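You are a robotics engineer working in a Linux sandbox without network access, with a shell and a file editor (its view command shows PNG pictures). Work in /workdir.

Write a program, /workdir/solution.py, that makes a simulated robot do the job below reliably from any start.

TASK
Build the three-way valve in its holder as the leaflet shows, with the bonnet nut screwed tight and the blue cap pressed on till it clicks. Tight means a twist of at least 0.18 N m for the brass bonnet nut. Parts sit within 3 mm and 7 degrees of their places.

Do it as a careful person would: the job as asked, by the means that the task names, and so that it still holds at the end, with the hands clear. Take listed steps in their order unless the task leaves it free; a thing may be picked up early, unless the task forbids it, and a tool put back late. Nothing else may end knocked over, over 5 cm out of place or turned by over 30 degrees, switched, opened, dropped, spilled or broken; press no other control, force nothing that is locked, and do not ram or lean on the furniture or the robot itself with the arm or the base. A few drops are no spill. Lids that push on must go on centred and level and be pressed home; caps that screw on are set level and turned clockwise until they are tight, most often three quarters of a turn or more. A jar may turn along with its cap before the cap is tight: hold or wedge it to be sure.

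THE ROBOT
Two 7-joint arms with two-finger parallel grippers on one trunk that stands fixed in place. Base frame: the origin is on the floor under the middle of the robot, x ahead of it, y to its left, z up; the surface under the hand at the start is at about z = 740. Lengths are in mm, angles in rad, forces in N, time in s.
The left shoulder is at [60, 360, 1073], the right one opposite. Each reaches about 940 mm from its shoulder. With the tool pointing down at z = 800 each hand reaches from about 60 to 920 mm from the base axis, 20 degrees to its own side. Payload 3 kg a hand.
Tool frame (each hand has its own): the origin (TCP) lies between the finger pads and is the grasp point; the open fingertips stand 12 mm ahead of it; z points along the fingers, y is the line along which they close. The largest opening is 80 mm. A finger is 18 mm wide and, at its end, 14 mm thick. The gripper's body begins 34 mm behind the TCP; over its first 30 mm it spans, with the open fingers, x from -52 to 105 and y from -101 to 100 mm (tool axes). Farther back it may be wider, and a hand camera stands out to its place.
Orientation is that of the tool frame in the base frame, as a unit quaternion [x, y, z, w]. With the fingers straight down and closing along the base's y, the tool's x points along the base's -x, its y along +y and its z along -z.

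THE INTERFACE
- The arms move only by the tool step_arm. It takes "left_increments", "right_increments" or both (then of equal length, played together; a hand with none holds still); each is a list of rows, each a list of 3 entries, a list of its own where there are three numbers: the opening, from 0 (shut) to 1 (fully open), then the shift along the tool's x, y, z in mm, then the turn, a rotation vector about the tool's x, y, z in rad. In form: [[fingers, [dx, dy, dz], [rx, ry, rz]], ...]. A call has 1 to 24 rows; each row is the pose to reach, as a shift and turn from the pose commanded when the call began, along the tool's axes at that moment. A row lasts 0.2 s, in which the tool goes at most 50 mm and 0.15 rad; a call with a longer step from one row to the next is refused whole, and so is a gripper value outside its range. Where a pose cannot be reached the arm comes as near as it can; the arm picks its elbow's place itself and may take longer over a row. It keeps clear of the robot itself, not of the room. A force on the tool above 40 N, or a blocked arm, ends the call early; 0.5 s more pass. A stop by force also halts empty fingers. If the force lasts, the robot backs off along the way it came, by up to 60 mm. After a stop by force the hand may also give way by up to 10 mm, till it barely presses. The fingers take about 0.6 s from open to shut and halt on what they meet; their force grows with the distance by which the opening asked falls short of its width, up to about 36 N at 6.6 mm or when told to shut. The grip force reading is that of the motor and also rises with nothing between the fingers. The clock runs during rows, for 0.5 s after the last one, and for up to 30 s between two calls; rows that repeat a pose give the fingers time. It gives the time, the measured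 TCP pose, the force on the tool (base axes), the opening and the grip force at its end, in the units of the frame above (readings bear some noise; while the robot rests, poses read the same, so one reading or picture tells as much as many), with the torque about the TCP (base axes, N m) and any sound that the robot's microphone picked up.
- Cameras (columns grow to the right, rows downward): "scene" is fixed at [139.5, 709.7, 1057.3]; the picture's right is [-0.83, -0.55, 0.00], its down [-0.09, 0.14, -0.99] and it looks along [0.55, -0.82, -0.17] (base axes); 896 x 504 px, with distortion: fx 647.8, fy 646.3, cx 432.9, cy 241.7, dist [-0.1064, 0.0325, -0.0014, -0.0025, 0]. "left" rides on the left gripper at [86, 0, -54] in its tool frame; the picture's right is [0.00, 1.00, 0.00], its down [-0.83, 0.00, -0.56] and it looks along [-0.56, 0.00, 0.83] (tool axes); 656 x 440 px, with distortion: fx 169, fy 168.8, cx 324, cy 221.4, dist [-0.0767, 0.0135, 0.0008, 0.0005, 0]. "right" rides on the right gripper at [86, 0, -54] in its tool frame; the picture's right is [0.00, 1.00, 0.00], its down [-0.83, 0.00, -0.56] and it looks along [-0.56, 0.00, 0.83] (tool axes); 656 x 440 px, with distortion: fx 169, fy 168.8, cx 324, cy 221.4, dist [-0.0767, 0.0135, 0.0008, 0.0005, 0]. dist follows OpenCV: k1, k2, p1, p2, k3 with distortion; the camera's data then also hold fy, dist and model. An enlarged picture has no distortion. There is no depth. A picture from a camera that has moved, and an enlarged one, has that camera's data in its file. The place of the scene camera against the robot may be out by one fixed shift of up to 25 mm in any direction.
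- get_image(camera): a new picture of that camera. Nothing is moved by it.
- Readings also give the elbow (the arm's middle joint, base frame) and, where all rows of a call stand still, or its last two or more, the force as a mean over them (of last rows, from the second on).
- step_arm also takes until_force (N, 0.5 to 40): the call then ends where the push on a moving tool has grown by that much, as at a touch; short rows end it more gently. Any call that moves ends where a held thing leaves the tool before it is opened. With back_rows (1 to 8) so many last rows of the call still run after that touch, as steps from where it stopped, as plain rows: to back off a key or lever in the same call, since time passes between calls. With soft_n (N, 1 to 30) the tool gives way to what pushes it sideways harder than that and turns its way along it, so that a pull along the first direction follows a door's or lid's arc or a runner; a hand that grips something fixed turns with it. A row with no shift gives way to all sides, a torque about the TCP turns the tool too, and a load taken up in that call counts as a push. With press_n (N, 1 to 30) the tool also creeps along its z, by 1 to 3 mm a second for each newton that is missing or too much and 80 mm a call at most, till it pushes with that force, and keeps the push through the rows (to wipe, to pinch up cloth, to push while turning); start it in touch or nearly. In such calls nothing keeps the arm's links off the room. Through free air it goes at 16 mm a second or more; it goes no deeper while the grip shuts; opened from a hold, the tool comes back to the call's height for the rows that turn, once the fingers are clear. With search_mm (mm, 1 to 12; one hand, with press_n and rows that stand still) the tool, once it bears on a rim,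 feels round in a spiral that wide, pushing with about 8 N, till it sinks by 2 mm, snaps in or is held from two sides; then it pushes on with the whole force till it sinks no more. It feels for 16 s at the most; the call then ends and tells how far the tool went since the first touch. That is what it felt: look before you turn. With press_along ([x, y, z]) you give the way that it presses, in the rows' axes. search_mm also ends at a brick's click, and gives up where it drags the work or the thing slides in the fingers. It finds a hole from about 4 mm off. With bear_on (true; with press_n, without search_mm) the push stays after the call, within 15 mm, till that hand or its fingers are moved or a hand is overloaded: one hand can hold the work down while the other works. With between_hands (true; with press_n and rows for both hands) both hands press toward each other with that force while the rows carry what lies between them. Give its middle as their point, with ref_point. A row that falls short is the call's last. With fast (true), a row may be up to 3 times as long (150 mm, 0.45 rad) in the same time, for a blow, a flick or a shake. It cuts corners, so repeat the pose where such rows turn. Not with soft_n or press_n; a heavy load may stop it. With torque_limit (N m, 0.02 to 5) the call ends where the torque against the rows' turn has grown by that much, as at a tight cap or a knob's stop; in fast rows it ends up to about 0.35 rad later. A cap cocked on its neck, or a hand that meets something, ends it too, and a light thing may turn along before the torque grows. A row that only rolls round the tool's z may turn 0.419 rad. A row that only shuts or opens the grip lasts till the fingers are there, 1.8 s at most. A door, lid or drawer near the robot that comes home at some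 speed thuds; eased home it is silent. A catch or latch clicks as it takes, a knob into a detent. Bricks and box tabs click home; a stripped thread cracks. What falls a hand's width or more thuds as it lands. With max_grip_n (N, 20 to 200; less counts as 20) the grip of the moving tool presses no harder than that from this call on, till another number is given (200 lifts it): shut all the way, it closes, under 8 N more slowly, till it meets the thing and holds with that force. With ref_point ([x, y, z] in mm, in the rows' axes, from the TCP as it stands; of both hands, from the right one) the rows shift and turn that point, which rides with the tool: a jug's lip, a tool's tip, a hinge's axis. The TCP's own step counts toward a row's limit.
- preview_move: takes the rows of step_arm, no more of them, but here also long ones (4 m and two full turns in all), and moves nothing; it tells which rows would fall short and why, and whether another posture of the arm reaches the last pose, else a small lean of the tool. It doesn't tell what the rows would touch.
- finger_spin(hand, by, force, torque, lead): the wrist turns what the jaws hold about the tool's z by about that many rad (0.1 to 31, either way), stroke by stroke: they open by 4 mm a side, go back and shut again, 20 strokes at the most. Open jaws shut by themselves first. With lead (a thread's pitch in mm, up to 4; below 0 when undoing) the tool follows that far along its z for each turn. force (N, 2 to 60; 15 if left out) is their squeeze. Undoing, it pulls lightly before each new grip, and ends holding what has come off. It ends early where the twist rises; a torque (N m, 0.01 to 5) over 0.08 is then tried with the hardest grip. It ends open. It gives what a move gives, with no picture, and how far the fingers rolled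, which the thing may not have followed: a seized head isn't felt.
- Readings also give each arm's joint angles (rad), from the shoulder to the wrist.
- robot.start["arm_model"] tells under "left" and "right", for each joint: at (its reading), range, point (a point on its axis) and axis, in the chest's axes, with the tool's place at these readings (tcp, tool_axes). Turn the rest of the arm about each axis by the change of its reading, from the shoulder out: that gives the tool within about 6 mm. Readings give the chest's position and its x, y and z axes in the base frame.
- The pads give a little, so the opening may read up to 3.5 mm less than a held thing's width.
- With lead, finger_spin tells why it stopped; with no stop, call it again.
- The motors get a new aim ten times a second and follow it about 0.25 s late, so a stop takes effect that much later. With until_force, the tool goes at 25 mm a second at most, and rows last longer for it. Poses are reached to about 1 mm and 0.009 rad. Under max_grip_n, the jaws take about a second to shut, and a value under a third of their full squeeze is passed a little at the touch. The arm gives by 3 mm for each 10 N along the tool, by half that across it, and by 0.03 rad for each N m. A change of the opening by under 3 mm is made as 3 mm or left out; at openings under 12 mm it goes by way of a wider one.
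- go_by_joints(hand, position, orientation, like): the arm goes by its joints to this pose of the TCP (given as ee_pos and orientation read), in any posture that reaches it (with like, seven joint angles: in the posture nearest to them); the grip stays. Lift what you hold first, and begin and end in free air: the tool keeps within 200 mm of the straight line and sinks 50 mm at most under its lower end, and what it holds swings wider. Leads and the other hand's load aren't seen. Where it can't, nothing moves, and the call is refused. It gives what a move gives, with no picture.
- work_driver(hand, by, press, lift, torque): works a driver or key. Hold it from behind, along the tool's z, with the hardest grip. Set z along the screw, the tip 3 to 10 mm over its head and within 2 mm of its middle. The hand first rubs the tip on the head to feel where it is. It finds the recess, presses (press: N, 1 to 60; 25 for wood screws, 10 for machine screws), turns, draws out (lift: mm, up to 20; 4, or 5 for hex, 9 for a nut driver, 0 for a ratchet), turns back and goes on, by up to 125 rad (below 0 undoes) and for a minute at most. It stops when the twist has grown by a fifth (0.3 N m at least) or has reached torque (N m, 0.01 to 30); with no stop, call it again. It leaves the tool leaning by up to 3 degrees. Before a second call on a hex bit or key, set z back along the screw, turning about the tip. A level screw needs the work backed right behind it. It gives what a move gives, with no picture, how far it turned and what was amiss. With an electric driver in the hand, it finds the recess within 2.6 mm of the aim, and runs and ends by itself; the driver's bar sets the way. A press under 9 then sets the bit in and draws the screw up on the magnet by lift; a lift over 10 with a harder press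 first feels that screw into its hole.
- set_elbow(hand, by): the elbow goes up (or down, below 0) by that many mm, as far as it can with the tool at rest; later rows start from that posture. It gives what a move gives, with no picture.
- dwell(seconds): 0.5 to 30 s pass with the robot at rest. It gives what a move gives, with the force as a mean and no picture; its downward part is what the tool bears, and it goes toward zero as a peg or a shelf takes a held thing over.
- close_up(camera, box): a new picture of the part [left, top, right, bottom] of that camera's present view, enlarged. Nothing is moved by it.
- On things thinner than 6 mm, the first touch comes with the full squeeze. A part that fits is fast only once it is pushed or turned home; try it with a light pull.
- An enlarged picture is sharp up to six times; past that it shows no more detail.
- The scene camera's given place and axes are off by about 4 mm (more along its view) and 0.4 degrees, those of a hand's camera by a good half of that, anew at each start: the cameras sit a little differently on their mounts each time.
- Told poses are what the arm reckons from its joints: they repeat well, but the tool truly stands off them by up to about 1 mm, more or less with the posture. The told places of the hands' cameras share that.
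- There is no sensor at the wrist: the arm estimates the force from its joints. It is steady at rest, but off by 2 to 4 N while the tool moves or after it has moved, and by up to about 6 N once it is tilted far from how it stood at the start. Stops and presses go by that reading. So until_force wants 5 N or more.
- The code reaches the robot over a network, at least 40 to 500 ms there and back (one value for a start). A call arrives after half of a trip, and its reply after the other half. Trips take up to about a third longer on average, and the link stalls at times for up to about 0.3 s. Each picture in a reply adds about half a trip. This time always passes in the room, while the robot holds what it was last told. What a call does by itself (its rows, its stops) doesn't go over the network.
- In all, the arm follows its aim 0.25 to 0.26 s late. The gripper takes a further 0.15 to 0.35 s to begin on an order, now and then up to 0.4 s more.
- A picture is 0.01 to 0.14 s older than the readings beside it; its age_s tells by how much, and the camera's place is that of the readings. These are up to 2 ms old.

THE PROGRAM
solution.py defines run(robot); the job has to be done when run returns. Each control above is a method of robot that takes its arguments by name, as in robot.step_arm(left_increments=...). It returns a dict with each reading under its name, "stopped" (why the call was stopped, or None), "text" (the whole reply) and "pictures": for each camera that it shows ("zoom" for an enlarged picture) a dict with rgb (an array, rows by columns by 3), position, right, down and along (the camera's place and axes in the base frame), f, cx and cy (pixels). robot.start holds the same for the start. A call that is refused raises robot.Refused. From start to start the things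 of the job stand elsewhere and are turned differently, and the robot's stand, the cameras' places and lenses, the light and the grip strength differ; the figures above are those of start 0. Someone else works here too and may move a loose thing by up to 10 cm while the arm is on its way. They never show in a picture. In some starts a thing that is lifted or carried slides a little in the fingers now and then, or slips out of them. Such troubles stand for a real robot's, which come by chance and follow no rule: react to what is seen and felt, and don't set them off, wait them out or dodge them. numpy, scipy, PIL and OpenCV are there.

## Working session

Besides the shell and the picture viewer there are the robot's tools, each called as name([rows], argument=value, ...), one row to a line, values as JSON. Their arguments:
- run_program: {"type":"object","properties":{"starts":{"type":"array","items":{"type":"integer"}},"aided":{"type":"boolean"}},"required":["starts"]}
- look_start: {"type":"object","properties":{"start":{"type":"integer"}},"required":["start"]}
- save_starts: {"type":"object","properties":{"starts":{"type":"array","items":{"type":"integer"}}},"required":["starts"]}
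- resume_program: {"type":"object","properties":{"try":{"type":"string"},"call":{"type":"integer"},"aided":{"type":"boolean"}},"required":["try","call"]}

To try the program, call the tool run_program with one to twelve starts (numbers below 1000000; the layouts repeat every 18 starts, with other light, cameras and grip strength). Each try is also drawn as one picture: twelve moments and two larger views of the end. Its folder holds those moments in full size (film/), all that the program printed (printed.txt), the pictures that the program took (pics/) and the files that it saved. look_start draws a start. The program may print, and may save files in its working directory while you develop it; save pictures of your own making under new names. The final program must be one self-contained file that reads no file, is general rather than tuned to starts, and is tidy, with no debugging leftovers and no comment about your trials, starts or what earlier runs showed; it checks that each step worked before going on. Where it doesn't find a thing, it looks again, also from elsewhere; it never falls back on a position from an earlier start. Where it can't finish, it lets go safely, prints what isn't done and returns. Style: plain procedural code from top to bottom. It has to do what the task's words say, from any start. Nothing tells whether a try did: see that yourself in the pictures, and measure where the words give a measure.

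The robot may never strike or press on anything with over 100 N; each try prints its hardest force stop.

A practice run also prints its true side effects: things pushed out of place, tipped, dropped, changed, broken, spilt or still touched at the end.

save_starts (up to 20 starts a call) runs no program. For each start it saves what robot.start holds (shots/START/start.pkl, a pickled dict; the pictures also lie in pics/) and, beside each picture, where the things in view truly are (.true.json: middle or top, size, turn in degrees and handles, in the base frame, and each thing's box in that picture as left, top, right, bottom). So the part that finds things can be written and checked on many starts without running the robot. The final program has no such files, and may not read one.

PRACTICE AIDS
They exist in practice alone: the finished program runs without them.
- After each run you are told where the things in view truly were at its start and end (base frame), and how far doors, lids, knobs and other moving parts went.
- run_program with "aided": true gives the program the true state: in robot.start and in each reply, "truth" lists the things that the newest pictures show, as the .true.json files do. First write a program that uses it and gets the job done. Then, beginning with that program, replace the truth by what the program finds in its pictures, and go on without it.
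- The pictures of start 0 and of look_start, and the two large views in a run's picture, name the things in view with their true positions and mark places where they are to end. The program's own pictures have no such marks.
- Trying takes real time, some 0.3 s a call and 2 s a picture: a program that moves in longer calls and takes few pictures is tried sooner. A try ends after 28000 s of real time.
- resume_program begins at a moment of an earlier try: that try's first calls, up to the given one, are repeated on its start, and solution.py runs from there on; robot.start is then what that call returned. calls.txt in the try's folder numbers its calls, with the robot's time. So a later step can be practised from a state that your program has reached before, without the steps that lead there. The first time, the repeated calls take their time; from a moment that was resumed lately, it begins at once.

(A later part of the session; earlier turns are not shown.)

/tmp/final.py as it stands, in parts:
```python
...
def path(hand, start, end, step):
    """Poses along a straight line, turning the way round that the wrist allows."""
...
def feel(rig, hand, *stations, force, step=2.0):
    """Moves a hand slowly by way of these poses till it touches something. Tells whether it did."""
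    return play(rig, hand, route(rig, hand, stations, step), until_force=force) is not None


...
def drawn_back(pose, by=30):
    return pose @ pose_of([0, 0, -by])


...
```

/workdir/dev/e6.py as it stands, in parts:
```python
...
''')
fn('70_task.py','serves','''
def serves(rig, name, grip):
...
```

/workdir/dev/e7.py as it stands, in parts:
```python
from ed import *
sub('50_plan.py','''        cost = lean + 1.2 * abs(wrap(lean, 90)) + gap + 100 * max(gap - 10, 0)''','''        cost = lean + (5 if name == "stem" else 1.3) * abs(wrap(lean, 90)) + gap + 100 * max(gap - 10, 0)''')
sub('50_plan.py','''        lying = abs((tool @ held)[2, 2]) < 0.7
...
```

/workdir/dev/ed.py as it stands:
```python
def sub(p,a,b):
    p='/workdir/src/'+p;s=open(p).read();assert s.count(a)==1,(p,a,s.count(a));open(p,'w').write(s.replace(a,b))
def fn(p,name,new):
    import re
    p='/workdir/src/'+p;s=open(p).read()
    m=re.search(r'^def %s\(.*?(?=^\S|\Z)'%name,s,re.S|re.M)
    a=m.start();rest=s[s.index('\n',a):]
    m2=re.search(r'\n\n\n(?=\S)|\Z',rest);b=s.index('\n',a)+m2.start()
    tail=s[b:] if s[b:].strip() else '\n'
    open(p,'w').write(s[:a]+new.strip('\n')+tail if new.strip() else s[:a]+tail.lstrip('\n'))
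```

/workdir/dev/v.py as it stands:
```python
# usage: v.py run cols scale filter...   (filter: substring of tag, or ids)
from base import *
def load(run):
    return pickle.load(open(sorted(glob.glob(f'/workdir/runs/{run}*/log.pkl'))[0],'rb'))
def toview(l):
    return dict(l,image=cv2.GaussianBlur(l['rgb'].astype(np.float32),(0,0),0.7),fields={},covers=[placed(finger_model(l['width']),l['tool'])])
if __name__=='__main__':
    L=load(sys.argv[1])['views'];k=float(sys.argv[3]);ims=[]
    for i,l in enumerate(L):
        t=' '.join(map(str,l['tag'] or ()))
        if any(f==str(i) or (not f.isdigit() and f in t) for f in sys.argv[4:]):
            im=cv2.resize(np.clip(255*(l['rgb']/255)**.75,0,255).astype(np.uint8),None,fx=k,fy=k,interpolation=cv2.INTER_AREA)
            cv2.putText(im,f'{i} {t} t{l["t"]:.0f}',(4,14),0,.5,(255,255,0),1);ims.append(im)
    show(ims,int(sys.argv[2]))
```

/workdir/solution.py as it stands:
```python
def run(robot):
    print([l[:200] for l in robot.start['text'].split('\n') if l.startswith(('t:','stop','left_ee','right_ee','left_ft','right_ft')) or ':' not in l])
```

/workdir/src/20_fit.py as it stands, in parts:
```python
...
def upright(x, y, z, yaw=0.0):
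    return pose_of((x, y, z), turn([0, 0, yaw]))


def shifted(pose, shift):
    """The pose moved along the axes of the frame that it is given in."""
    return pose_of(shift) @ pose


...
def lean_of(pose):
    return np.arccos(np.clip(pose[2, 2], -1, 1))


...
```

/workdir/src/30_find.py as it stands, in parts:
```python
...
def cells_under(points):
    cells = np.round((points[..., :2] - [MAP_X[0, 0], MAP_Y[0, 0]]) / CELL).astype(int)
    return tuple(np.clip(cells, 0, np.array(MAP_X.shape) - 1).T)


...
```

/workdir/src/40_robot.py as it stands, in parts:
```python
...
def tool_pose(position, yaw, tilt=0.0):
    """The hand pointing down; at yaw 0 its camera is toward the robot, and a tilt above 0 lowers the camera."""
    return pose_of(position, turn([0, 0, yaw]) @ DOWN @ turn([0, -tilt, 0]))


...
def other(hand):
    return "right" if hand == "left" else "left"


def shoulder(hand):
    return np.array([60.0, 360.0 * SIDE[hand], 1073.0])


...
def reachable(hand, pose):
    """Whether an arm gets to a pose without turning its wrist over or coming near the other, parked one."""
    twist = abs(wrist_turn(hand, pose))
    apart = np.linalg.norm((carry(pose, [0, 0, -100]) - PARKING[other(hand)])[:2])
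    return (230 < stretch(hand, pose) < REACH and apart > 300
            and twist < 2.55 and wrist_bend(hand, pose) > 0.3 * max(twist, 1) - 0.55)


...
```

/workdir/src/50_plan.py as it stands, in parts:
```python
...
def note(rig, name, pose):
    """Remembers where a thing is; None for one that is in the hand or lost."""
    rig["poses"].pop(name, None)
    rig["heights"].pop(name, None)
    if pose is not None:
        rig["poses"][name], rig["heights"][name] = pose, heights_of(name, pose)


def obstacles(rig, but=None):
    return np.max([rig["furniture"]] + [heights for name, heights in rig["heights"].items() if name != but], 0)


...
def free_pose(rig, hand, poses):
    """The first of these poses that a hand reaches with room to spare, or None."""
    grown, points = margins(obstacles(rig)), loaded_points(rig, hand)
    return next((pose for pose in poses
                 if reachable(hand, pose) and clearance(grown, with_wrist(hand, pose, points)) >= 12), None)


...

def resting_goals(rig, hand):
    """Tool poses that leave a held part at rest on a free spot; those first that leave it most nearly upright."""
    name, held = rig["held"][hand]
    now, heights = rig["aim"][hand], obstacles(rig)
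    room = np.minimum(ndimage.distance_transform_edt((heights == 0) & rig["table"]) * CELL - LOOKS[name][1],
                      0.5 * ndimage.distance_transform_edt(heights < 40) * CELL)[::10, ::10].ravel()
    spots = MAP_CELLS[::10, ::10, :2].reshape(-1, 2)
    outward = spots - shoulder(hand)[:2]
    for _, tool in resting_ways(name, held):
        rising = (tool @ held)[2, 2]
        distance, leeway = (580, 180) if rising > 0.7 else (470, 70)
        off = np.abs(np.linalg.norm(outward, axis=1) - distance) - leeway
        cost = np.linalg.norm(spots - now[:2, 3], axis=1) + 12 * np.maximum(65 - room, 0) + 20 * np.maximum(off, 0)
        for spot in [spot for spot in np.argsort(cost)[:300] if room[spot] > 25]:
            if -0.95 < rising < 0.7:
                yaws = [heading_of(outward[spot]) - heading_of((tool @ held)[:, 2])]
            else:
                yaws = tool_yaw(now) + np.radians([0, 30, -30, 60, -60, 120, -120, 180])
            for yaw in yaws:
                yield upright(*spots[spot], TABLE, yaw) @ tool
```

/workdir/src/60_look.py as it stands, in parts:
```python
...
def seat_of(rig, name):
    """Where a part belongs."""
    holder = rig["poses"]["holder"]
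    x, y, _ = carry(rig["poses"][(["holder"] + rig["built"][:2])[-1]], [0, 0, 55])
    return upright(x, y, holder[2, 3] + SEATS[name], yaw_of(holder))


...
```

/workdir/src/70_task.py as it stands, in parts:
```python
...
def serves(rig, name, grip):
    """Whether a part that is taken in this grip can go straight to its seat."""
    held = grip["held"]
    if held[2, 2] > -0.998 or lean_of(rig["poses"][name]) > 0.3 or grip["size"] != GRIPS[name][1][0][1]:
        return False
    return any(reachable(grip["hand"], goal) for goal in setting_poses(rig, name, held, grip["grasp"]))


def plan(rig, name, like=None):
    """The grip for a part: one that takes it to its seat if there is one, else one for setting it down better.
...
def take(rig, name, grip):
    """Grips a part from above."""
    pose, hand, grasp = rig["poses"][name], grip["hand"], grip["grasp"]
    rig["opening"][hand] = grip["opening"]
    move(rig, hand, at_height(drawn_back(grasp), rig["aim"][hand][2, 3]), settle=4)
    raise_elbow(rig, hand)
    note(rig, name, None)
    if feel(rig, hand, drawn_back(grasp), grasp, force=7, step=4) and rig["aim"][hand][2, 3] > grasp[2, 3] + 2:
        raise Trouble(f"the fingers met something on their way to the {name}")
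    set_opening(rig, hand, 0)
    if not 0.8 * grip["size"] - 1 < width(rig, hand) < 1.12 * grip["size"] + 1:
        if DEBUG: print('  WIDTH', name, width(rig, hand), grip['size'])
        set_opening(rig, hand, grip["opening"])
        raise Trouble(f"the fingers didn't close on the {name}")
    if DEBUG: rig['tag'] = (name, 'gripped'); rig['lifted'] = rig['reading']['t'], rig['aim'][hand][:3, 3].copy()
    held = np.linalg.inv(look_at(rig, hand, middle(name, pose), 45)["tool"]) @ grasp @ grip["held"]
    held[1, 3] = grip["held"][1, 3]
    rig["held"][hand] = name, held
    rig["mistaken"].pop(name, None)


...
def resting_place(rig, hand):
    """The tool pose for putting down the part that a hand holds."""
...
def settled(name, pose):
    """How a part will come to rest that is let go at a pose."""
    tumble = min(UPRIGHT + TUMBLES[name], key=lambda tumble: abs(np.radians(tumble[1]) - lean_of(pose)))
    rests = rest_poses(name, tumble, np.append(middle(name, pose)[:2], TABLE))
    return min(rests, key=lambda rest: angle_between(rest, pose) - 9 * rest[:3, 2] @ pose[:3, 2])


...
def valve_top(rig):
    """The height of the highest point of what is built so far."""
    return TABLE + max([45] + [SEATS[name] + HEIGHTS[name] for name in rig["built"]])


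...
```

```bash
cd /workdir; python3 - <<'E'
import sys;sys.path.insert(0,'dev')
from ed import *
sub('70_task.py','''    if feel(rig, hand, drawn_back(grasp), grasp, force=7, step=4) and rig["aim"][hand][2, 3] > grasp[2, 3] + 2:
''','''    if not feel(rig, hand, drawn_back(grasp), drawn_back(grasp, 4), force=7, step=4):
        feel(rig, hand, grasp, force=7, step=1.1)
    if rig["aim"][hand][2, 3] > grasp[2, 3] + 2:
''')
E
python3 dev/final.py; cat dev/mc.py; cat dev/p1.py | head -20; cat dev/data.py; ls shots | tr '\n' ' '; ls shots/0 shots/0/pics; cat shots/0/pics/*scene.true.json | head -c 900
```

```text
1748 lines 81634 chars
from p1 import *
import time
rng=np.random.default_rng(int(sys.argv[1]));N=int(sys.argv[2]);names=sys.argv[3:] or ORDER
RUNS=['023_start19','023_start20','023_start21','023_start22','023_start23','023_start24','020_start0','020_start9','027_start1','027_start3','027_start4']
cache={}
def scene(run,name):
    if run not in cache:
        r,_=rig_at(run,6);D=load(run);cache[run]=r,D['views'][22]['poses']
    r,P=cache[run]
    rig=dict(r,poses={},heights={},built=[],held=dict.fromkeys(HANDS),aim={},reading={})
    for n,p in P.items(): note(rig,n,p)
    for n in ORDER[:ORDER.index(name)]:
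        note(rig,n,seat_of(rig,n));rig['built'].append(n)
    note(rig,name,None)
    return rig
for name in names:
  res=[]
  for k in range(N):
    run=RUNS[rng.integers(len(RUNS))];rig=scene(run,name);H=rig['poses']['holder'][:2,3];ob=obstacles(rig)
    while 1:
        tum=TUMBLES[name][rng.integers(len(TUMBLES[name]))]
        a=rng.uniform(0,6.3);pt=np.r_[H+rng.uniform(60,260)*np.array([np.cos(a),np.sin(a)]),740]
        p=upright(*pt,rng.uniform(0,6.3))@rest_poses(name,tum,(0,0,0))[0]
        if not (heights_of(name,p)*(ob+~rig['table'])).any() and pt[0]>260: break
    note(rig,name,p);seq=[];t=time.time()
    for it in range(6):
        g=plan(rig,name);p=rig['poses'][name]
        if g is None:
            gap=ndimage.distance_transform_edt(obstacles(rig,name)==0)[rig['heights'][name]>0].min()*2
            free=dict(rig,heights={},furniture=0*ob);fixed=dict(rig,heights={n:h for n,h in rig['heights'].items() if n not in loose_parts(rig)})
            seq.append('NONE(%s gap%.0f)'%('far' if plan(free,name) is None else 'fixed' if plan(fixed,name) is None else 'loose',gap));break
        if serves(rig,name,g): seq.append('ok');break
        h=g['hand'];rig['held'][h]=name,g['held'];rig['aim'][h]=g['grasp'];rig['reading'][h+'_width']=g['size'];note(rig,name,None)
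        try: goal=resting_place(rig,h)
        except Trouble: seq.append('NOROOM');break
        q=goal@g['held'];seq.append('%.0f(sk%.0f,gap%.0f)'%(np.degrees(lean_of(q)),np.degrees(angle_between(g['grasp']@g['held'],p)),carry(q,OUTLINES[name])[:,2].min()-740));note(rig,name,settled(name,q))
    print(name,tum,pt[:2].round(),(pt[:2]-H).round(),' '.join(seq),'%.0fs'%(time.time()-t),flush=True)
from v import *
import base
def rig_at(run,first,built=()):
    D=load(run);L=D['views'];V=[toview(l) for l in L[first:first+16]]
    bare=bare_table(V);F=furniture_heights(bare)
    rig={'poses':{},'heights':{},'built':list(built),'furniture':F,'table':open_table(bare,F),'mistaken':{}}
    for n,p in L[first]['poses'].items(): note(rig,n,p)
    return rig,V
if __name__=='__main__':
    rig,V=rig_at('027_start3',69,['body'])
    p,q=search(V,'stem',rig['table']&(obstacles(rig)==0));print(p,q)
    note(rig,'stem',p)
    print(plan(rig,'stem'))
    grown=margins(obstacles(rig,'stem'))
    for g,size in grasp_poses('stem',p):
        print(g[:3,3].round(),round(np.degrees(tool_yaw(g))),round(np.degrees(np.arccos(-g[2,2]))),[(reachable(h,g),reachable(h,drawn_back(g)),clearance(grown,with_wrist(h,g,hand_points(size+11)))) for h in HANDS],fouls('stem',p,g,size+11),fouls('stem',p,g,size+22))
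import pickle,glob,json,numpy as np
def shots(run):
    return pickle.load(open(glob.glob(f'/workdir/runs/{run}/shots.pkl')[0],'rb'))
def survey(s):
    return shots(f'00[56]_start{s}')
KEY={'green-marked valve body':'body','steel valve stem':'stem','white packing ring':'packing','black steel gland':'gland','yellow dust ring':'dust','red wing handle':'handle','brass bonnet nut':'nut','blue stem cap':'cap','plug stand':'stand','leaflet':'leaflet'}
def truth(s):
    T={}
    for c in ['scene','left','right']:
        for t in json.load(open(f'/workdir/shots/{s%18}/pics/000_{c}.true.json'))['things']: T[KEY[t['name']]]=t
    return T
0 1 10 11 12 13 14 15 16 17 2 3 4 5 6 7 8 9 shots/0:
pics
start.pkl

shots/0/pics:
000_left.json
000_left.png
000_left.true.json
000_right.json
000_right.png
000_right.true.json
000_scene.json
000_scene.png
000_scene.true.json
{"time_s": 0.0, "things": [{"name": "green-marked valve body", "centre": [534.0, 86.0, 765.0], "size": [76.0, 52.0, 51.0], "yaw": 141.0, "tilt": 0, "foot_top_z": [740.0, 791.0], "box": [432, 349, 485, 404]}, {"name": "steel valve stem", "centre": [804.0, 126.0, 778.0], "size": [19.0, 19.0, 76.0], "yaw": -88.0, "tilt": 0, "foot_top_z": [740.0, 816.0], "box": [266, 306, 281, 361]}, {"name": "white packing ring", "centre": [766.0, 170.0, 744.0], "size": [19.0, 19.0, 8.0], "yaw": 7.0, "tilt": 0, "foot_top_z": [740.0, 748.0], "box": [261, 366, 277, 377]}, {"name": "black steel gland", "centre": [775.0, -259.0, 746.0], "size": [26.0, 26.0, 12.0], "yaw": -145.0, "tilt": 0, "foot_top_z": [740.0, 752.0], "box": [435, 294, 449, 304]}, {"name": "yellow dust ring", "centre": [680.0, 48.0, 744.0], "size": [24.0, 24.0, 8.0], "yaw": -59.0, "tilt": 0, "foot_top_z": [740.0, 748.0], "box": [371, 353, 388,
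```

```bash
cd /workdir/dev; export OMP_NUM_THREADS=1 OPENBLAS_NUM_THREADS=1; cat > mc3.py <<'E'
from v import *
import time
rng=np.random.default_rng(int(sys.argv[1]));N=int(sys.argv[2])
R=[]
for d in sorted(glob.glob('/workdir/runs/03[456]*/log.pkl')+glob.glob('/workdir/runs/04[01]*/log.pkl')):
    D=pickle.load(open(d,'rb'));P={('dust ring' if k=='dust' else k):v for k,v in D['views'][22]['poses'].items()}
    if all(n in P and lean_of(P[n])<.2 for n in ORDER): R.append((P,D['rig']['furniture'],D['rig']['table']))
    del D
off={n:np.array([(P[n]-P['holder'])[:2,3] for P,_,_ in R]) for n in ORDER}
gaps=[min(np.linalg.norm((P[a]-P[b])[:2,3])-LOOKS[a][1]-LOOKS[b][1] for a in ORDER for b in ORDER if a!=b) for P,_,_ in R]
fg=[min(ndimage.distance_transform_edt(F==0)[cells_under(P[n][:3,3])]*2-LOOKS[n][1] for n in ORDER) for P,F,_ in R]
print('least gaps',np.sort(gaps)[:5].round(),'to leaflet',np.sort(fg)[:5].round(),flush=True)
def handle(rig,name,once):
    seq=[]
    for it in range(5):
        g=plan(rig,name)
        if g is None: return seq+['NONE']
        if serves(rig,name,g): return seq+['ok']
        h=g['hand'];rig['held'][h]=name,g['held'];rig['aim'][h]=g['grasp'];rig['reading'][h+'_width']=g['size'];p=rig['poses'][name];note(rig,name,None)
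        try: goal=resting_place(rig,h)
        except Trouble: note(rig,name,p);return seq+['NOROOM']
        finally: rig['held'][h]=None
        note(rig,name,settled(name,goal@g['held']));seq.append('f')
        if once: return seq
    return seq+['LOOP']
for k in range(N):
    P,F,T=R[rng.integers(len(R))]
    H=np.array([rng.choice([500,550,600,650,700,750],p=[.1,.2,.2,.2,.2,.1]),rng.choice([-180,-130,-80,-30,20,70,120])],float)
    dx=int(round((H[0]-P['holder'][0,3])/2))
    F2=F.copy();F2[:,25:-25]=ndimage.shift(F,(dx,0),order=0,mode='nearest')[:,25:-25]
    rig=dict(poses={},heights={},built=[],held=dict.fromkeys(HANDS),aim={},reading={},furniture=F2,table=ndimage.shift(T,(dx,0),order=0)&(F2==0),mistaken={},opening=dict.fromkeys(HANDS,80.))
    note(rig,'holder',upright(*H,740,-np.pi/2));note(rig,'stand',upright(H[0]+50,H[1]+280,740))
    for n in ORDER:
        free=ndimage.distance_transform_edt((obstacles(rig)==0)&rig['table'])*2
        while 1:
            xy=H+off[n][rng.integers(len(R))]+rng.normal(0,35,2)
            if 300<xy[0]<900 and free[cells_under(xy)]>LOOKS[n][1]+(12 if n in('body','handle') else 0)+20: break
        note(rig,n,upright(*xy,740,rng.uniform(0,6.3)))
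    start={n:rig['poses'][n][:2,3].round() for n in ORDER};out={}
    for n in ORDER[1:]: out[n]=handle(rig,n,True)
    for n in ORDER:
        out[n]=out.get(n,[])+['|']+handle(rig,n,False)
        note(rig,n,seat_of(rig,n));rig['built'].append(n)
        top=max(valve_top(rig),TABLE+SEATS[n]+HEIGHTS[n])+32
        for hand in HANDS: rig['reading'][hand+'_width']=80
        if not any(free_pose(rig,hand,[tool_pose([*H,top+r],0) for r in (0,40)]) is not None for hand in HANDS): out[n].append('NOLOOK')
    bad={n:(''.join(s),start[n]) for n,s in out.items() if s[-1]!='ok'}
    print(k,H,'fetches',sum(s.count('f') for s in out.values()),bad or '',flush=True)
E
(timeout 560 python3 mc3.py 1 100 > /tmp/m1.txt 2>&1 & timeout 560 python3 mc3.py 2 100 > /tmp/m2.txt 2>&1; wait); head -1 /tmp/m1.txt; cat /tmp/m[12].txt | wc -l; grep -h "{\|Error" /tmp/m[12].txt | cut -c1-220
```

```text
least gaps [30. 31. 32. 32. 36.] to leaflet [32. 33. 38. 43. 46.]
202
0 [750. -30.] fetches 3 {'gland': ('NONE|NONE', array([890., -51.]))}
8 [ 750. -130.] fetches 13 {'packing': ('f|fffffLOOP', array([866.,  62.])), 'gland': ('f|fffffLOOP', array([616., 219.]))}
12 [700. 120.] fetches 8 {'handle': ('f|fffffLOOP', array([851., -94.]))}
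22 [750. 120.] fetches 15 {'dust ring': ('f|fffffLOOP', array([771., -98.])), 'cap': ('f|fffffLOOP', array([ 731., -182.]))}
28 [750.  70.] fetches 9 {'handle': ('f|fffffLOOP', array([ 739., -211.])), 'cap': ('NONE|NONE', array([898.,  69.]))}
38 [700. -30.] fetches 2 {'dust ring': ('NONE|NONE', array([875.,  -4.]))}
41 [ 700. -130.] fetches 9 {'gland': ('f|fffffLOOP', array([718., 252.]))}
50 [ 750. -130.] fetches 8 {'packing': ('NONE|NONE', array([881., -28.])), 'nut': ('f|fffffLOOP', array([843.,  40.]))}
60 [ 700. -180.] fetches 8 {'gland': ('f|fffffLOOP', array([746., 227.]))}
75 [750. -80.] fetches 13 {'packing': ('f|fffffLOOP', array([841.,  67.])), 'gland': ('f|fffffLOOP', array([769., 288.]))}
86 [700. 120.] fetches 13 {'gland': ('NONE|NONE', array([883.,  78.])), 'nut': ('f|fffffLOOP', array([ 617., -205.])), 'handle': ('f|fffffLOOP', array([ 850., -135.]))}
87 [750.  70.] fetches 14 {'dust ring': ('f|fffffLOOP', array([ 810., -340.])), 'handle': ('NONE|NONE', array([895., -26.])), 'cap': ('f|fffffLOOP', array([721., -99.]))}
91 [ 700. -180.] fetches 8 {'stem': ('f|fffffLOOP', array([809., 121.]))}
3 [750. -80.] fetches 7 {'stem': ('f|fffffLOOP', array([849., -15.]))}
11 [700. -30.] fetches 2 {'dust ring': ('NONE|NONE', array([895.,  -9.]))}
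20 [750.  70.] fetches 19 {'nut': ('f|fffffLOOP', array([811., -54.])), 'dust ring': ('f|fffffLOOP', array([ 827., -236.])), 'cap': ('f|fffffLOOP', array([ 899., -117.]))}
22 [750. -30.] fetches 1 {'packing': ('NONE|NONE', array([837., -29.]))}
25 [ 550. -180.] fetches 6 {'gland': ('f|fffffLOOP', array([465., 178.]))}
34 [750.  70.] fetches 13 {'handle': ('f|fffffLOOP', array([ 713., -146.])), 'cap': ('f|fffffLOOP', array([ 757., -314.]))}
40 [750. -80.] fetches 20 {'stem': ('f|fffffLOOP', array([749.,  97.])), 'packing': ('f|fffffLOOP', array([855., 105.])), 'cap': ('f|fffffLOOP', array([837.,  58.]))}
41 [ 700. -130.] fetches 13 {'stem': ('f|fffffLOOP', array([884., 114.])), 'gland': ('f|fffffLOOP', array([719., 278.]))}
42 [ 500. -180.] fetches 6 {'gland': ('f|fffffLOOP', array([471., 159.]))}
50 [ 650. -180.] fetches 7 {'packing': ('f|fffffLOOP', array([802.,  17.]))}
57 [700. 120.] fetches 6 {'cap': ('f|fffffLOOP', array([ 737., -202.]))}
62 [ 700. -130.] fetches 8 {'packing': ('f|fffffLOOP', array([842.,  46.]))}
68 [750. -80.] fetches 14 {'stem': ('f|fffffLOOP', array([894.,  51.])), 'packing': ('f|fffffLOOP', array([873., 144.]))}
71 [750. -80.] fetches 7 {'packing': ('NONE|NONE', array([889., -25.])), 'gland': ('f|fffffLOOP', array([727., 172.]))}
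73 [700. -30.] fetches 3 {'body': ('|NONE', array([873.,   3.]))}
75 [750.  70.] fetches 7 {'handle': ('f|fffffLOOP', array([749., -92.]))}
79 [ 700. -180.] fetches 6 {'body': ('|fffffLOOP', array([847.,  51.]))}
81 [ 600. -130.] fetches 0 {'handle': ('NONE|NONE', array([ 854., -435.]))}
96 [750.  20.] fetches 2 {'handle': ('NONE|NONE', array([868., -20.]))}
```

```bash
cd /workdir; python3 - <<'E'
import sys;sys.path.insert(0,'dev')
from ed import *
sub('50_plan.py','''def resting_goals(rig, hand):
''','''def out_of_hand(rig, name, spots):
    """By how much each of these spots lies out of easy reach for the hands that get to a part's seat."""
    seat = shifted(seat_of(rig, name), [0, 0, GRIPS[name][0] + 8])
    hands = [hand for hand in HANDS if reachable(hand, tool_pose(seat[:3, 3], 0))]
    return np.min([np.maximum(np.linalg.norm(spots - shoulder(hand)[:2], axis=1) - 760,
                              330 - np.linalg.norm(spots - PARKING[other(hand)][:2], axis=1))
                   for hand in hands or HANDS], 0)


def resting_goals(rig, hand):
''')
sub('50_plan.py','''        distance, leeway = (580, 180) if rising > 0.7 else (470, 70)
        off = np.abs(np.linalg.norm(outward, axis=1) - distance) - leeway
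''','''        if rising > 0.7:
            off = np.maximum(np.abs(distance - 580) - 180, out_of_hand(rig, name, spots))
        else:
            off = np.abs(distance - 470) - 70
''')
sub('50_plan.py','''    outward = spots - shoulder(hand)[:2]
''','''    outward = spots - shoulder(hand)[:2]
    distance = np.linalg.norm(outward, axis=1)
''')
E
cd dev; export OMP_NUM_THREADS=1 OPENBLAS_NUM_THREADS=1; (timeout 560 python3 mc3.py 1 120 > /tmp/m1.txt 2>&1 & timeout 560 python3 mc3.py 2 120 > /tmp/m2.txt 2>&1; wait); cat /tmp/m[12].txt | wc -l; grep -h "{\|Error" /tmp/m[12].txt | cut -c1-220
```

```text
242
0 [750. -30.] fetches 3 {'gland': ('NONE|NONE', array([890., -51.]))}
28 [750.  70.] fetches 4 {'cap': ('NONE|NONE', array([898.,  69.]))}
38 [700. -30.] fetches 2 {'dust ring': ('NONE|NONE', array([875.,  -4.]))}
50 [ 750. -130.] fetches 3 {'packing': ('NONE|NONE', array([881., -28.]))}
86 [700. 120.] fetches 3 {'gland': ('NONE|NONE', array([883.,  78.]))}
87 [750.  70.] fetches 4 {'handle': ('NONE|NONE', array([895., -26.]))}
11 [700. -30.] fetches 2 {'dust ring': ('NONE|NONE', array([895.,  -9.]))}
22 [750. -30.] fetches 1 {'packing': ('NONE|NONE', array([837., -29.]))}
71 [750. -80.] fetches 2 {'packing': ('NONE|NONE', array([889., -25.]))}
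73 [700. -30.] fetches 3 {'body': ('|NONE', array([873.,   3.]))}
81 [ 600. -130.] fetches 0 {'handle': ('NONE|NONE', array([ 854., -435.]))}
96 [750.  20.] fetches 2 {'handle': ('NONE|NONE', array([868., -20.]))}
104 [ 750. -180.] fetches 2 {'packing': ('NONE|NONE', array([896.,  30.]))}
```

```bash
cd /workdir && python3 dev/final.py && wc -l solution.py && python3 -m py_compile solution.py && ls runs | tail -5
```

```text
1760 lines 82239 chars
1760 solution.py
047_start127
048_start127
049_start127
050_start127
051_start127
```

run_program(starts=[130,131,132,133,134,135,136,137,138,139,140,141])

```text
start 130: the program ran to its end; ended at 626 s after 289 calls; force stops 0; side effects: none; picture: runs/052_start130/film.png
truly, at the start (base frame, mm): green-marked valve body middle [783.0, 343.0, 765.0], turned -173.0 degrees; steel valve stem middle [793.0, 106.0, 778.0], turned 41.0 degrees; white packing ring middle [823.0, -19.0, 744.0], turned 151.0 degrees; black steel gland middle [810.0, -106.0, 746.0], turned 97.0 degrees; yellow dust ring middle [806.0, -226.0, 744.0], turned 146.0 degrees; red wing handle middle [586.0, -261.0, 748.0], turned -96.0 degrees; brass bonnet nut middle [565.0, -91.0, 751.0], turned -17.0 degrees; blue stem cap middle [722.0, -182.0, 746.0], turned 91.0 degrees; plug stand middle [700.0, 300.0, 747.0], turned -90.0 degrees
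truly, at the end (base frame, mm): green-marked valve body middle [638.0, 19.0, 795.0], turned -90.0 degrees; steel valve stem middle [651.0, 19.0, 824.0], turned -91.0 degrees; white packing ring middle [651.0, 19.0, 814.0], turned 160.0 degrees; black steel gland middle [651.0, 19.0, 824.0], turned 105.0 degrees; yellow dust ring middle [651.0, 19.0, 838.0], turned 136.0 degrees; red wing handle middle [651.0, 19.0, 850.0], turned -91.0 degrees; brass bonnet nut middle [650.0, 19.0, 823.0], turned -56.0 degrees; blue stem cap middle [651.0, 19.0, 861.0], turned 161.0 degrees; plug stand middle [700.0, 300.0, 747.0], turned -90.0 degrees
The valve is built.

start 131: the program ran to its end; ended at 655 s after 323 calls; force stops 0; side effects: none; picture: runs/052_start131/film.png
truly, at the start (base frame, mm): green-marked valve body middle [796.0, 10.0, 765.0], turned 34.0 degrees; steel valve stem middle [680.0, 226.0, 778.0], turned 135.0 degrees; white packing ring middle [657.0, -13.0, 744.0], turned 141.0 degrees; black steel gland middle [533.0, -116.0, 746.0], turned -24.0 degrees; yellow dust ring middle [722.0, -268.0, 744.0], turned 97.0 degrees; red wing handle middle [623.0, -299.0, 748.0], turned 73.0 degrees; brass bonnet nut middle [749.0, -135.0, 751.0], turned -179.0 degrees; blue stem cap middle [596.0, -473.0, 746.0], turned -102.0 degrees; plug stand middle [700.0, 150.0, 747.0], turned -90.0 degrees
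truly, at the end (base frame, mm): green-marked valve body middle [638.0, -131.0, 795.0], turned -91.0 degrees; steel valve stem middle [650.0, -131.0, 824.0], turned -91.0 degrees; white packing ring middle [650.0, -131.0, 814.0], turned 145.0 degrees; black steel gland middle [650.0, -131.0, 824.0], turned -36.0 degrees; yellow dust ring middle [650.0, -131.0, 838.0], turned 97.0 degrees; red wing handle middle [650.0, -131.0, 850.0], turned 90.0 degrees; brass bonnet nut middle [650.0, -131.0, 823.0], turned 155.0 degrees; blue stem cap middle [650.0, -131.0, 861.0], turned -22.0 degrees
Mishap: the body has slipped out of the hand.
The valve is built.

start 132: the program ran to its end; ended at 546 s after 255 calls; force stops 0; side effects: none; picture: runs/052_start132/film.png
truly, at the start (base frame, mm): green-marked valve body middle [414.0, 184.0, 765.0], turned -85.0 degrees; steel valve stem middle [679.0, 116.0, 778.0], turned -101.0 degrees; white packing ring middle [766.0, 139.0, 744.0], turned -162.0 degrees; black steel gland middle [557.0, 315.0, 746.0], turned 131.0 degrees; yellow dust ring middle [471.0, 29.0, 744.0], turned -68.0 degrees; red wing handle middle [666.0, -154.0, 748.0], turned 74.0 degrees; brass bonnet nut middle [589.0, -214.0, 751.0], turned 93.0 degrees; blue stem cap middle [596.0, -270.0, 746.0], turned 108.0 degrees; plug stand middle [600.0, 200.0, 747.0], turned -90.0 degrees; leaflet middle [900.0, -203.0, 873.0], turned -106.0 degrees
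truly, at the end (base frame, mm): green-marked valve body middle [538.0, -81.0, 795.0], turned -91.0 degrees; steel valve stem middle [550.0, -81.0, 824.0], turned -93.0 degrees; white packing ring middle [550.0, -81.0, 814.0], turned -175.0 degrees; black steel gland middle [549.0, -81.0, 824.0], turned 138.0 degrees; yellow dust ring middle [550.0, -81.0, 838.0], turned -58.0 degrees; red wing handle middle [550.0, -81.0, 850.0], turned 87.0 degrees; brass bonnet nut middle [550.0, -81.0, 823.0], turned 61.0 degrees; blue stem cap middle [550.0, -81.0, 861.0], turned -171.0 degrees; plug stand middle [600.0, 200.0, 747.0], turned -90.0 degrees
The valve is built.

start 133: the program ran to its end; ended at 684 s after 303 calls; force stops 0; side effects: none; picture: runs/052_start133/film.png
truly, at the start (base frame, mm): green-marked valve body middle [734.0, 22.0, 765.0], turned -56.0 degrees; steel valve stem middle [652.0, 269.0, 778.0], turned -172.0 degrees; white packing ring middle [723.0, 251.0, 744.0], turned -74.0 degrees; black steel gland middle [554.0, 186.0, 746.0], turned 164.0 degrees; yellow dust ring middle [523.0, -40.0, 744.0], turned -149.0 degrees; red wing handle middle [796.0, -114.0, 748.0], turned -47.0 degrees; brass bonnet nut middle [486.0, 77.0, 751.0], turned -39.0 degrees; blue stem cap middle [687.0, -78.0, 746.0], turned 168.0 degrees; plug stand middle [650.0, 350.0, 747.0], turned -90.0 degrees
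truly, at the end (base frame, mm): green-marked valve body middle [587.0, 69.0, 795.0], turned -91.0 degrees; steel valve stem middle [599.0, 69.0, 824.0], turned -90.0 degrees; white packing ring middle [599.0, 69.0, 814.0], turned -66.0 degrees; black steel gland middle [599.0, 69.0, 824.0], turned 163.0 degrees; yellow dust ring middle [600.0, 69.0, 838.0], turned -149.0 degrees; red wing handle middle [599.0, 69.0, 850.0], turned -90.0 degrees; brass bonnet nut middle [599.0, 69.0, 823.0], turned -54.0 degrees; blue stem cap middle [599.0, 69.0, 861.0], turned -132.0 degrees; plug stand middle [650.0, 350.0, 747.0], turned -90.0 degrees
Mishap: the body can't be seen or got at where it was thought to be.
The valve is built.

start 134: the program ran to its end; ended at 819 s after 361 calls; force stops 0; side effects: none; picture: runs/052_start134/film.png
truly, at the start (base frame, mm): green-marked valve body middle [701.0, -42.0, 765.0], turned 106.0 degrees; steel valve stem middle [396.0, 21.0, 778.0], turned 78.0 degrees; white packing ring middle [654.0, 60.0, 744.0], turned -171.0 degrees; black steel gland middle [541.0, -156.0, 746.0], turned 150.0 degrees; yellow dust ring middle [752.0, 92.0, 744.0], turned -85.0 degrees; red wing handle middle [742.0, -206.0, 748.0], turned 8.0 degrees; brass bonnet nut middle [640.0, -187.0, 751.0], turned 25.0 degrees; blue stem cap middle [445.0, -104.0, 746.0], turned -19.0 degrees; plug stand middle [600.0, 250.0, 747.0], turned -90.0 degrees
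truly, at the end (base frame, mm): green-marked valve body middle [538.0, -31.0, 795.0], turned -91.0 degrees; steel valve stem middle [550.0, -31.0, 824.0], turned -92.0 degrees; white packing ring middle [550.0, -31.0, 814.0], turned 178.0 degrees; black steel gland middle [550.0, -31.0, 824.0], turned 137.0 degrees; yellow dust ring middle [550.0, -31.0, 838.0], turned -96.0 degrees; red wing handle middle [550.0, -31.0, 850.0], turned 89.0 degrees; brass bonnet nut middle [550.0, -31.0, 823.0], turned 1.0 degrees; blue stem cap middle [550.0, -31.0, 861.0], turned 39.0 degrees; plug stand middle [600.0, 250.0, 747.0], turned -90.0 degrees
Mishap: the nut has slipped out of the hand.
Mishap: the nut can't be seen or got at where it was thought to be.
The valve is built.

start 135: the program ran to its end; ended at 713 s after 325 calls; force stops 0; side effects: none; picture: runs/052_start135/film.png
truly, at the start (base frame, mm): green-marked valve body middle [467.0, -130.0, 765.0], turned -27.0 degrees; steel valve stem middle [840.0, 94.0, 778.0], turned 49.0 degrees; white packing ring middle [783.0, -37.0, 744.0], turned 90.0 degrees; black steel gland middle [819.0, -111.0, 746.0], turned 8.0 degrees; yellow dust ring middle [581.0, -214.0, 744.0], turned 59.0 degrees; red wing handle middle [678.0, -235.0, 748.0], turned -125.0 degrees; brass bonnet nut middle [739.0, 75.0, 751.0], turned 42.0 degrees; blue stem cap middle [835.0, -237.0, 746.0], turned -44.0 degrees; plug stand middle [700.0, 200.0, 747.0], turned -90.0 degrees
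truly, at the end (base frame, mm): green-marked valve body middle [638.0, -81.0, 795.0], turned -90.0 degrees; steel valve stem middle [651.0, -81.0, 824.0], turned -91.0 degrees; white packing ring middle [651.0, -81.0, 814.0], turned 81.0 degrees; black steel gland middle [651.0, -81.0, 824.0], turned 16.0 degrees; yellow dust ring middle [651.0, -81.0, 838.0], turned 69.0 degrees; red wing handle middle [651.0, -81.0, 850.0], turned -90.0 degrees; brass bonnet nut middle [650.0, -81.0, 823.0], turned 7.0 degrees; blue stem cap middle [651.0, -81.0, 861.0], turned 47.0 degrees
The valve is built.

start 136: the program ran to its end; ended at 605 s after 263 calls; force stops 0; side effects: none; picture: runs/052_start136/film.png
truly, at the start (base frame, mm): green-marked valve body middle [647.0, 150.0, 765.0], turned 138.0 degrees; steel valve stem middle [513.0, 141.0, 778.0], turned -40.0 degrees; white packing ring middle [523.0, -106.0, 744.0], turned 32.0 degrees; black steel gland middle [521.0, 244.0, 746.0], turned -53.0 degrees; yellow dust ring middle [651.0, -296.0, 744.0], turned 51.0 degrees; red wing handle middle [412.0, -161.0, 748.0], turned 93.0 degrees; brass bonnet nut middle [674.0, -135.0, 751.0], turned 1.0 degrees; blue stem cap middle [597.0, -327.0, 746.0], turned 63.0 degrees; plug stand middle [600.0, 300.0, 747.0], turned -90.0 degrees; parts bin middle [910.0, -460.0, 802.0], turned -90.0 degrees
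truly, at the end (base frame, mm): green-marked valve body middle [538.0, 19.0, 795.0], turned -90.0 degrees; steel valve stem middle [549.0, 19.0, 824.0], turned -91.0 degrees; white packing ring middle [549.0, 20.0, 814.0], turned 21.0 degrees; black steel gland middle [549.0, 19.0, 824.0], turned -43.0 degrees; yellow dust ring middle [549.0, 20.0, 838.0], turned 43.0 degrees; red wing handle middle [549.0, 19.0, 850.0], turned 89.0 degrees; brass bonnet nut middle [550.0, 19.0, 823.0], turned -27.0 degrees; blue stem cap middle [549.0, 19.0, 861.0], turned 153.0 degrees; plug stand middle [600.0, 300.0, 747.0], turned -90.0 degrees
The valve is built.

start 137: the program ran to its end; ended at 696 s after 298 calls; force stops 0; side effects: none; picture: runs/052_start137/film.png
truly, at the start (base frame, mm): green-marked valve body middle [730.0, 168.0, 765.0], turned -22.0 degrees; steel valve stem middle [528.0, 138.0, 778.0], turned 20.0 degrees; white packing ring middle [424.0, 37.0, 744.0], turned 121.0 degrees; black steel gland middle [693.0, -35.0, 746.0], turned 146.0 degrees; yellow dust ring middle [744.0, 24.0, 744.0], turned 169.0 degrees; red wing handle middle [629.0, -183.0, 748.0], turned -64.0 degrees; brass bonnet nut middle [462.0, -313.0, 751.0], turned 124.0 degrees; blue stem cap middle [430.0, -93.0, 746.0], turned -163.0 degrees; plug stand middle [600.0, 250.0, 747.0], turned -90.0 degrees; leaflet middle [919.0, -39.0, 873.0], turned -90.0 degrees
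truly, at the end (base frame, mm): green-marked valve body middle [538.0, -31.0, 795.0], turned -91.0 degrees; steel valve stem middle [550.0, -31.0, 824.0], turned -92.0 degrees; white packing ring middle [550.0, -31.0, 814.0], turned 129.0 degrees; black steel gland middle [550.0, -31.0, 824.0], turned 144.0 degrees; yellow dust ring middle [550.0, -31.0, 838.0], turned 168.0 degrees; red wing handle middle [550.0, -31.0, 850.0], turned 90.0 degrees; brass bonnet nut middle [550.0, -31.0, 823.0], turned 94.0 degrees; blue stem cap middle [550.0, -31.0, 861.0], turned -113.0 degrees; plug stand middle [600.0, 250.0, 747.0], turned -90.0 degrees
Mishap: the nut has slipped out of the hand.
The valve is built.

start 138: the program ran to its end; ended at 684 s after 306 calls; force stops 0; side effects: none; picture: runs/052_start138/film.png
truly, at the start (base frame, mm): green-marked valve body middle [705.0, 232.0, 765.0], turned 136.0 degrees; steel valve stem middle [527.0, 188.0, 778.0], turned 166.0 degrees; white packing ring middle [642.0, -9.0, 744.0], turned -137.0 degrees; black steel gland middle [499.0, 119.0, 746.0], turned 139.0 degrees; yellow dust ring middle [606.0, -127.0, 744.0], turned -180.0 degrees; red wing handle middle [580.0, -223.0, 748.0], turned -68.0 degrees; brass bonnet nut middle [361.0, -98.0, 751.0], turned -177.0 degrees; blue stem cap middle [720.0, 103.0, 746.0], turned 96.0 degrees; plug stand middle [600.0, 300.0, 747.0], turned -90.0 degrees
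truly, at the end (base frame, mm): green-marked valve body middle [538.0, 21.0, 795.0], turned -91.0 degrees; steel valve stem middle [550.0, 20.0, 824.0], turned -92.0 degrees; white packing ring middle [550.0, 20.0, 814.0], turned -128.0 degrees; black steel gland middle [550.0, 20.0, 824.0], turned 136.0 degrees; yellow dust ring middle [550.0, 20.0, 838.0], turned -166.0 degrees; red wing handle middle [550.0, 21.0, 850.0], turned 90.0 degrees; brass bonnet nut middle [550.0, 20.0, 823.0], turned 159.0 degrees; blue stem cap middle [550.0, 20.0, 861.0], turned 27.0 degrees; plug stand middle [600.0, 300.0, 747.0], turned -90.0 degrees
Mishap: the handle can't be seen or got at where it was thought to be.
The valve is built.

start 139: the program ran to its end; ended at 547 s after 262 calls; force stops 0; side effects: none; picture: runs/052_start139/film.png
truly, at the start (base frame, mm): green-marked valve body middle [746.0, 132.0, 765.0], turned 37.0 degrees; steel valve stem middle [477.0, 121.0, 778.0], turned -48.0 degrees; white packing ring middle [444.0, -53.0, 744.0], turned -101.0 degrees; black steel gland middle [479.0, 326.0, 746.0], turned 116.0 degrees; yellow dust ring middle [625.0, -297.0, 744.0], turned 126.0 degrees; red wing handle middle [465.0, -150.0, 748.0], turned 166.0 degrees; brass bonnet nut middle [749.0, 19.0, 751.0], turned 7.0 degrees; blue stem cap middle [743.0, -61.0, 746.0], turned 126.0 degrees; plug stand middle [650.0, 250.0, 747.0], turned -90.0 degrees; leaflet middle [963.0, 5.0, 873.0], turned -91.0 degrees
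truly, at the end (base frame, mm): green-marked valve body middle [588.0, -31.0, 795.0], turned -91.0 degrees; steel valve stem middle [600.0, -32.0, 824.0], turned -91.0 degrees; white packing ring middle [600.0, -32.0, 814.0], turned -113.0 degrees; black steel gland middle [600.0, -31.0, 824.0], turned 116.0 degrees; yellow dust ring middle [600.0, -31.0, 838.0], turned 115.0 degrees; red wing handle middle [600.0, -32.0, 850.0], turned -90.0 degrees; brass bonnet nut middle [600.0, -31.0, 823.0], turned -29.0 degrees; blue stem cap middle [600.0, -32.0, 861.0], turned -165.0 degrees; plug stand middle [650.0, 250.0, 747.0], turned -90.0 degrees
The valve is built.

start 140: the program ran to its end; ended at 786 s after 339 calls; force stops 0; side effects: none; picture: runs/052_start140/film.png
truly, at the start (base frame, mm): green-marked valve body middle [512.0, -55.0, 765.0], turned -46.0 degrees; steel valve stem middle [518.0, 38.0, 778.0], turned 96.0 degrees; white packing ring middle [752.0, -39.0, 744.0], turned 36.0 degrees; black steel gland middle [596.0, 102.0, 746.0], turned -114.0 degrees; yellow dust ring middle [860.0, -35.0, 744.0], turned -99.0 degrees; red wing handle middle [681.0, -182.0, 748.0], turned 15.0 degrees; brass bonnet nut middle [741.0, -119.0, 751.0], turned 152.0 degrees; blue stem cap middle [855.0, -130.0, 746.0], turned -176.0 degrees; plug stand middle [700.0, 250.0, 747.0], turned -90.0 degrees
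truly, at the end (base frame, mm): green-marked valve body middle [638.0, -31.0, 795.0], turned -90.0 degrees; steel valve stem middle [651.0, -31.0, 824.0], turned -91.0 degrees; white packing ring middle [651.0, -31.0, 814.0], turned 35.0 degrees; black steel gland middle [651.0, -31.0, 824.0], turned -116.0 degrees; yellow dust ring middle [650.0, -30.0, 838.0], turned -105.0 degrees; red wing handle middle [651.0, -30.0, 850.0], turned 90.0 degrees; brass bonnet nut middle [650.0, -31.0, 823.0], turned 123.0 degrees; blue stem cap middle [651.0, -31.0, 861.0], turned -95.0 degrees; plug stand middle [700.0, 250.0, 747.0], turned -90.0 degrees
Mishap: the dust ring can't be seen or got at where it was thought to be.
The valve is built.

start 141: the program ran to its end; ended at 680 s after 267 calls; force stops 0; side effects: none; picture: runs/052_start141/film.png
truly, at the start (base frame, mm): green-marked valve body middle [672.0, 211.0, 765.0], turned -36.0 degrees; steel valve stem middle [601.0, 31.0, 778.0], turned 128.0 degrees; white packing ring middle [516.0, 255.0, 744.0], turned 119.0 degrees; black steel gland middle [631.0, -117.0, 746.0], turned 112.0 degrees; yellow dust ring middle [678.0, -238.0, 744.0], turned -148.0 degrees; red wing handle middle [784.0, -109.0, 748.0], turned -176.0 degrees; brass bonnet nut middle [790.0, 95.0, 751.0], turned 163.0 degrees; blue stem cap middle [723.0, -279.0, 746.0], turned 170.0 degrees; plug stand middle [750.0, 300.0, 747.0], turned -90.0 degrees
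truly, at the end (base frame, mm): green-marked valve body middle [688.0, 19.0, 795.0], turned -91.0 degrees; steel valve stem middle [700.0, 19.0, 824.0], turned -90.0 degrees; white packing ring middle [700.0, 19.0, 814.0], turned 125.0 degrees; black steel gland middle [700.0, 19.0, 824.0], turned 120.0 degrees; yellow dust ring middle [700.0, 19.0, 838.0], turned -148.0 degrees; red wing handle middle [700.0, 19.0, 850.0], turned -91.0 degrees; brass bonnet nut middle [700.0, 19.0, 823.0], turned 125.0 degrees; blue stem cap middle [700.0, 19.0, 861.0], turned -110.0 degrees
The valve is built.
```

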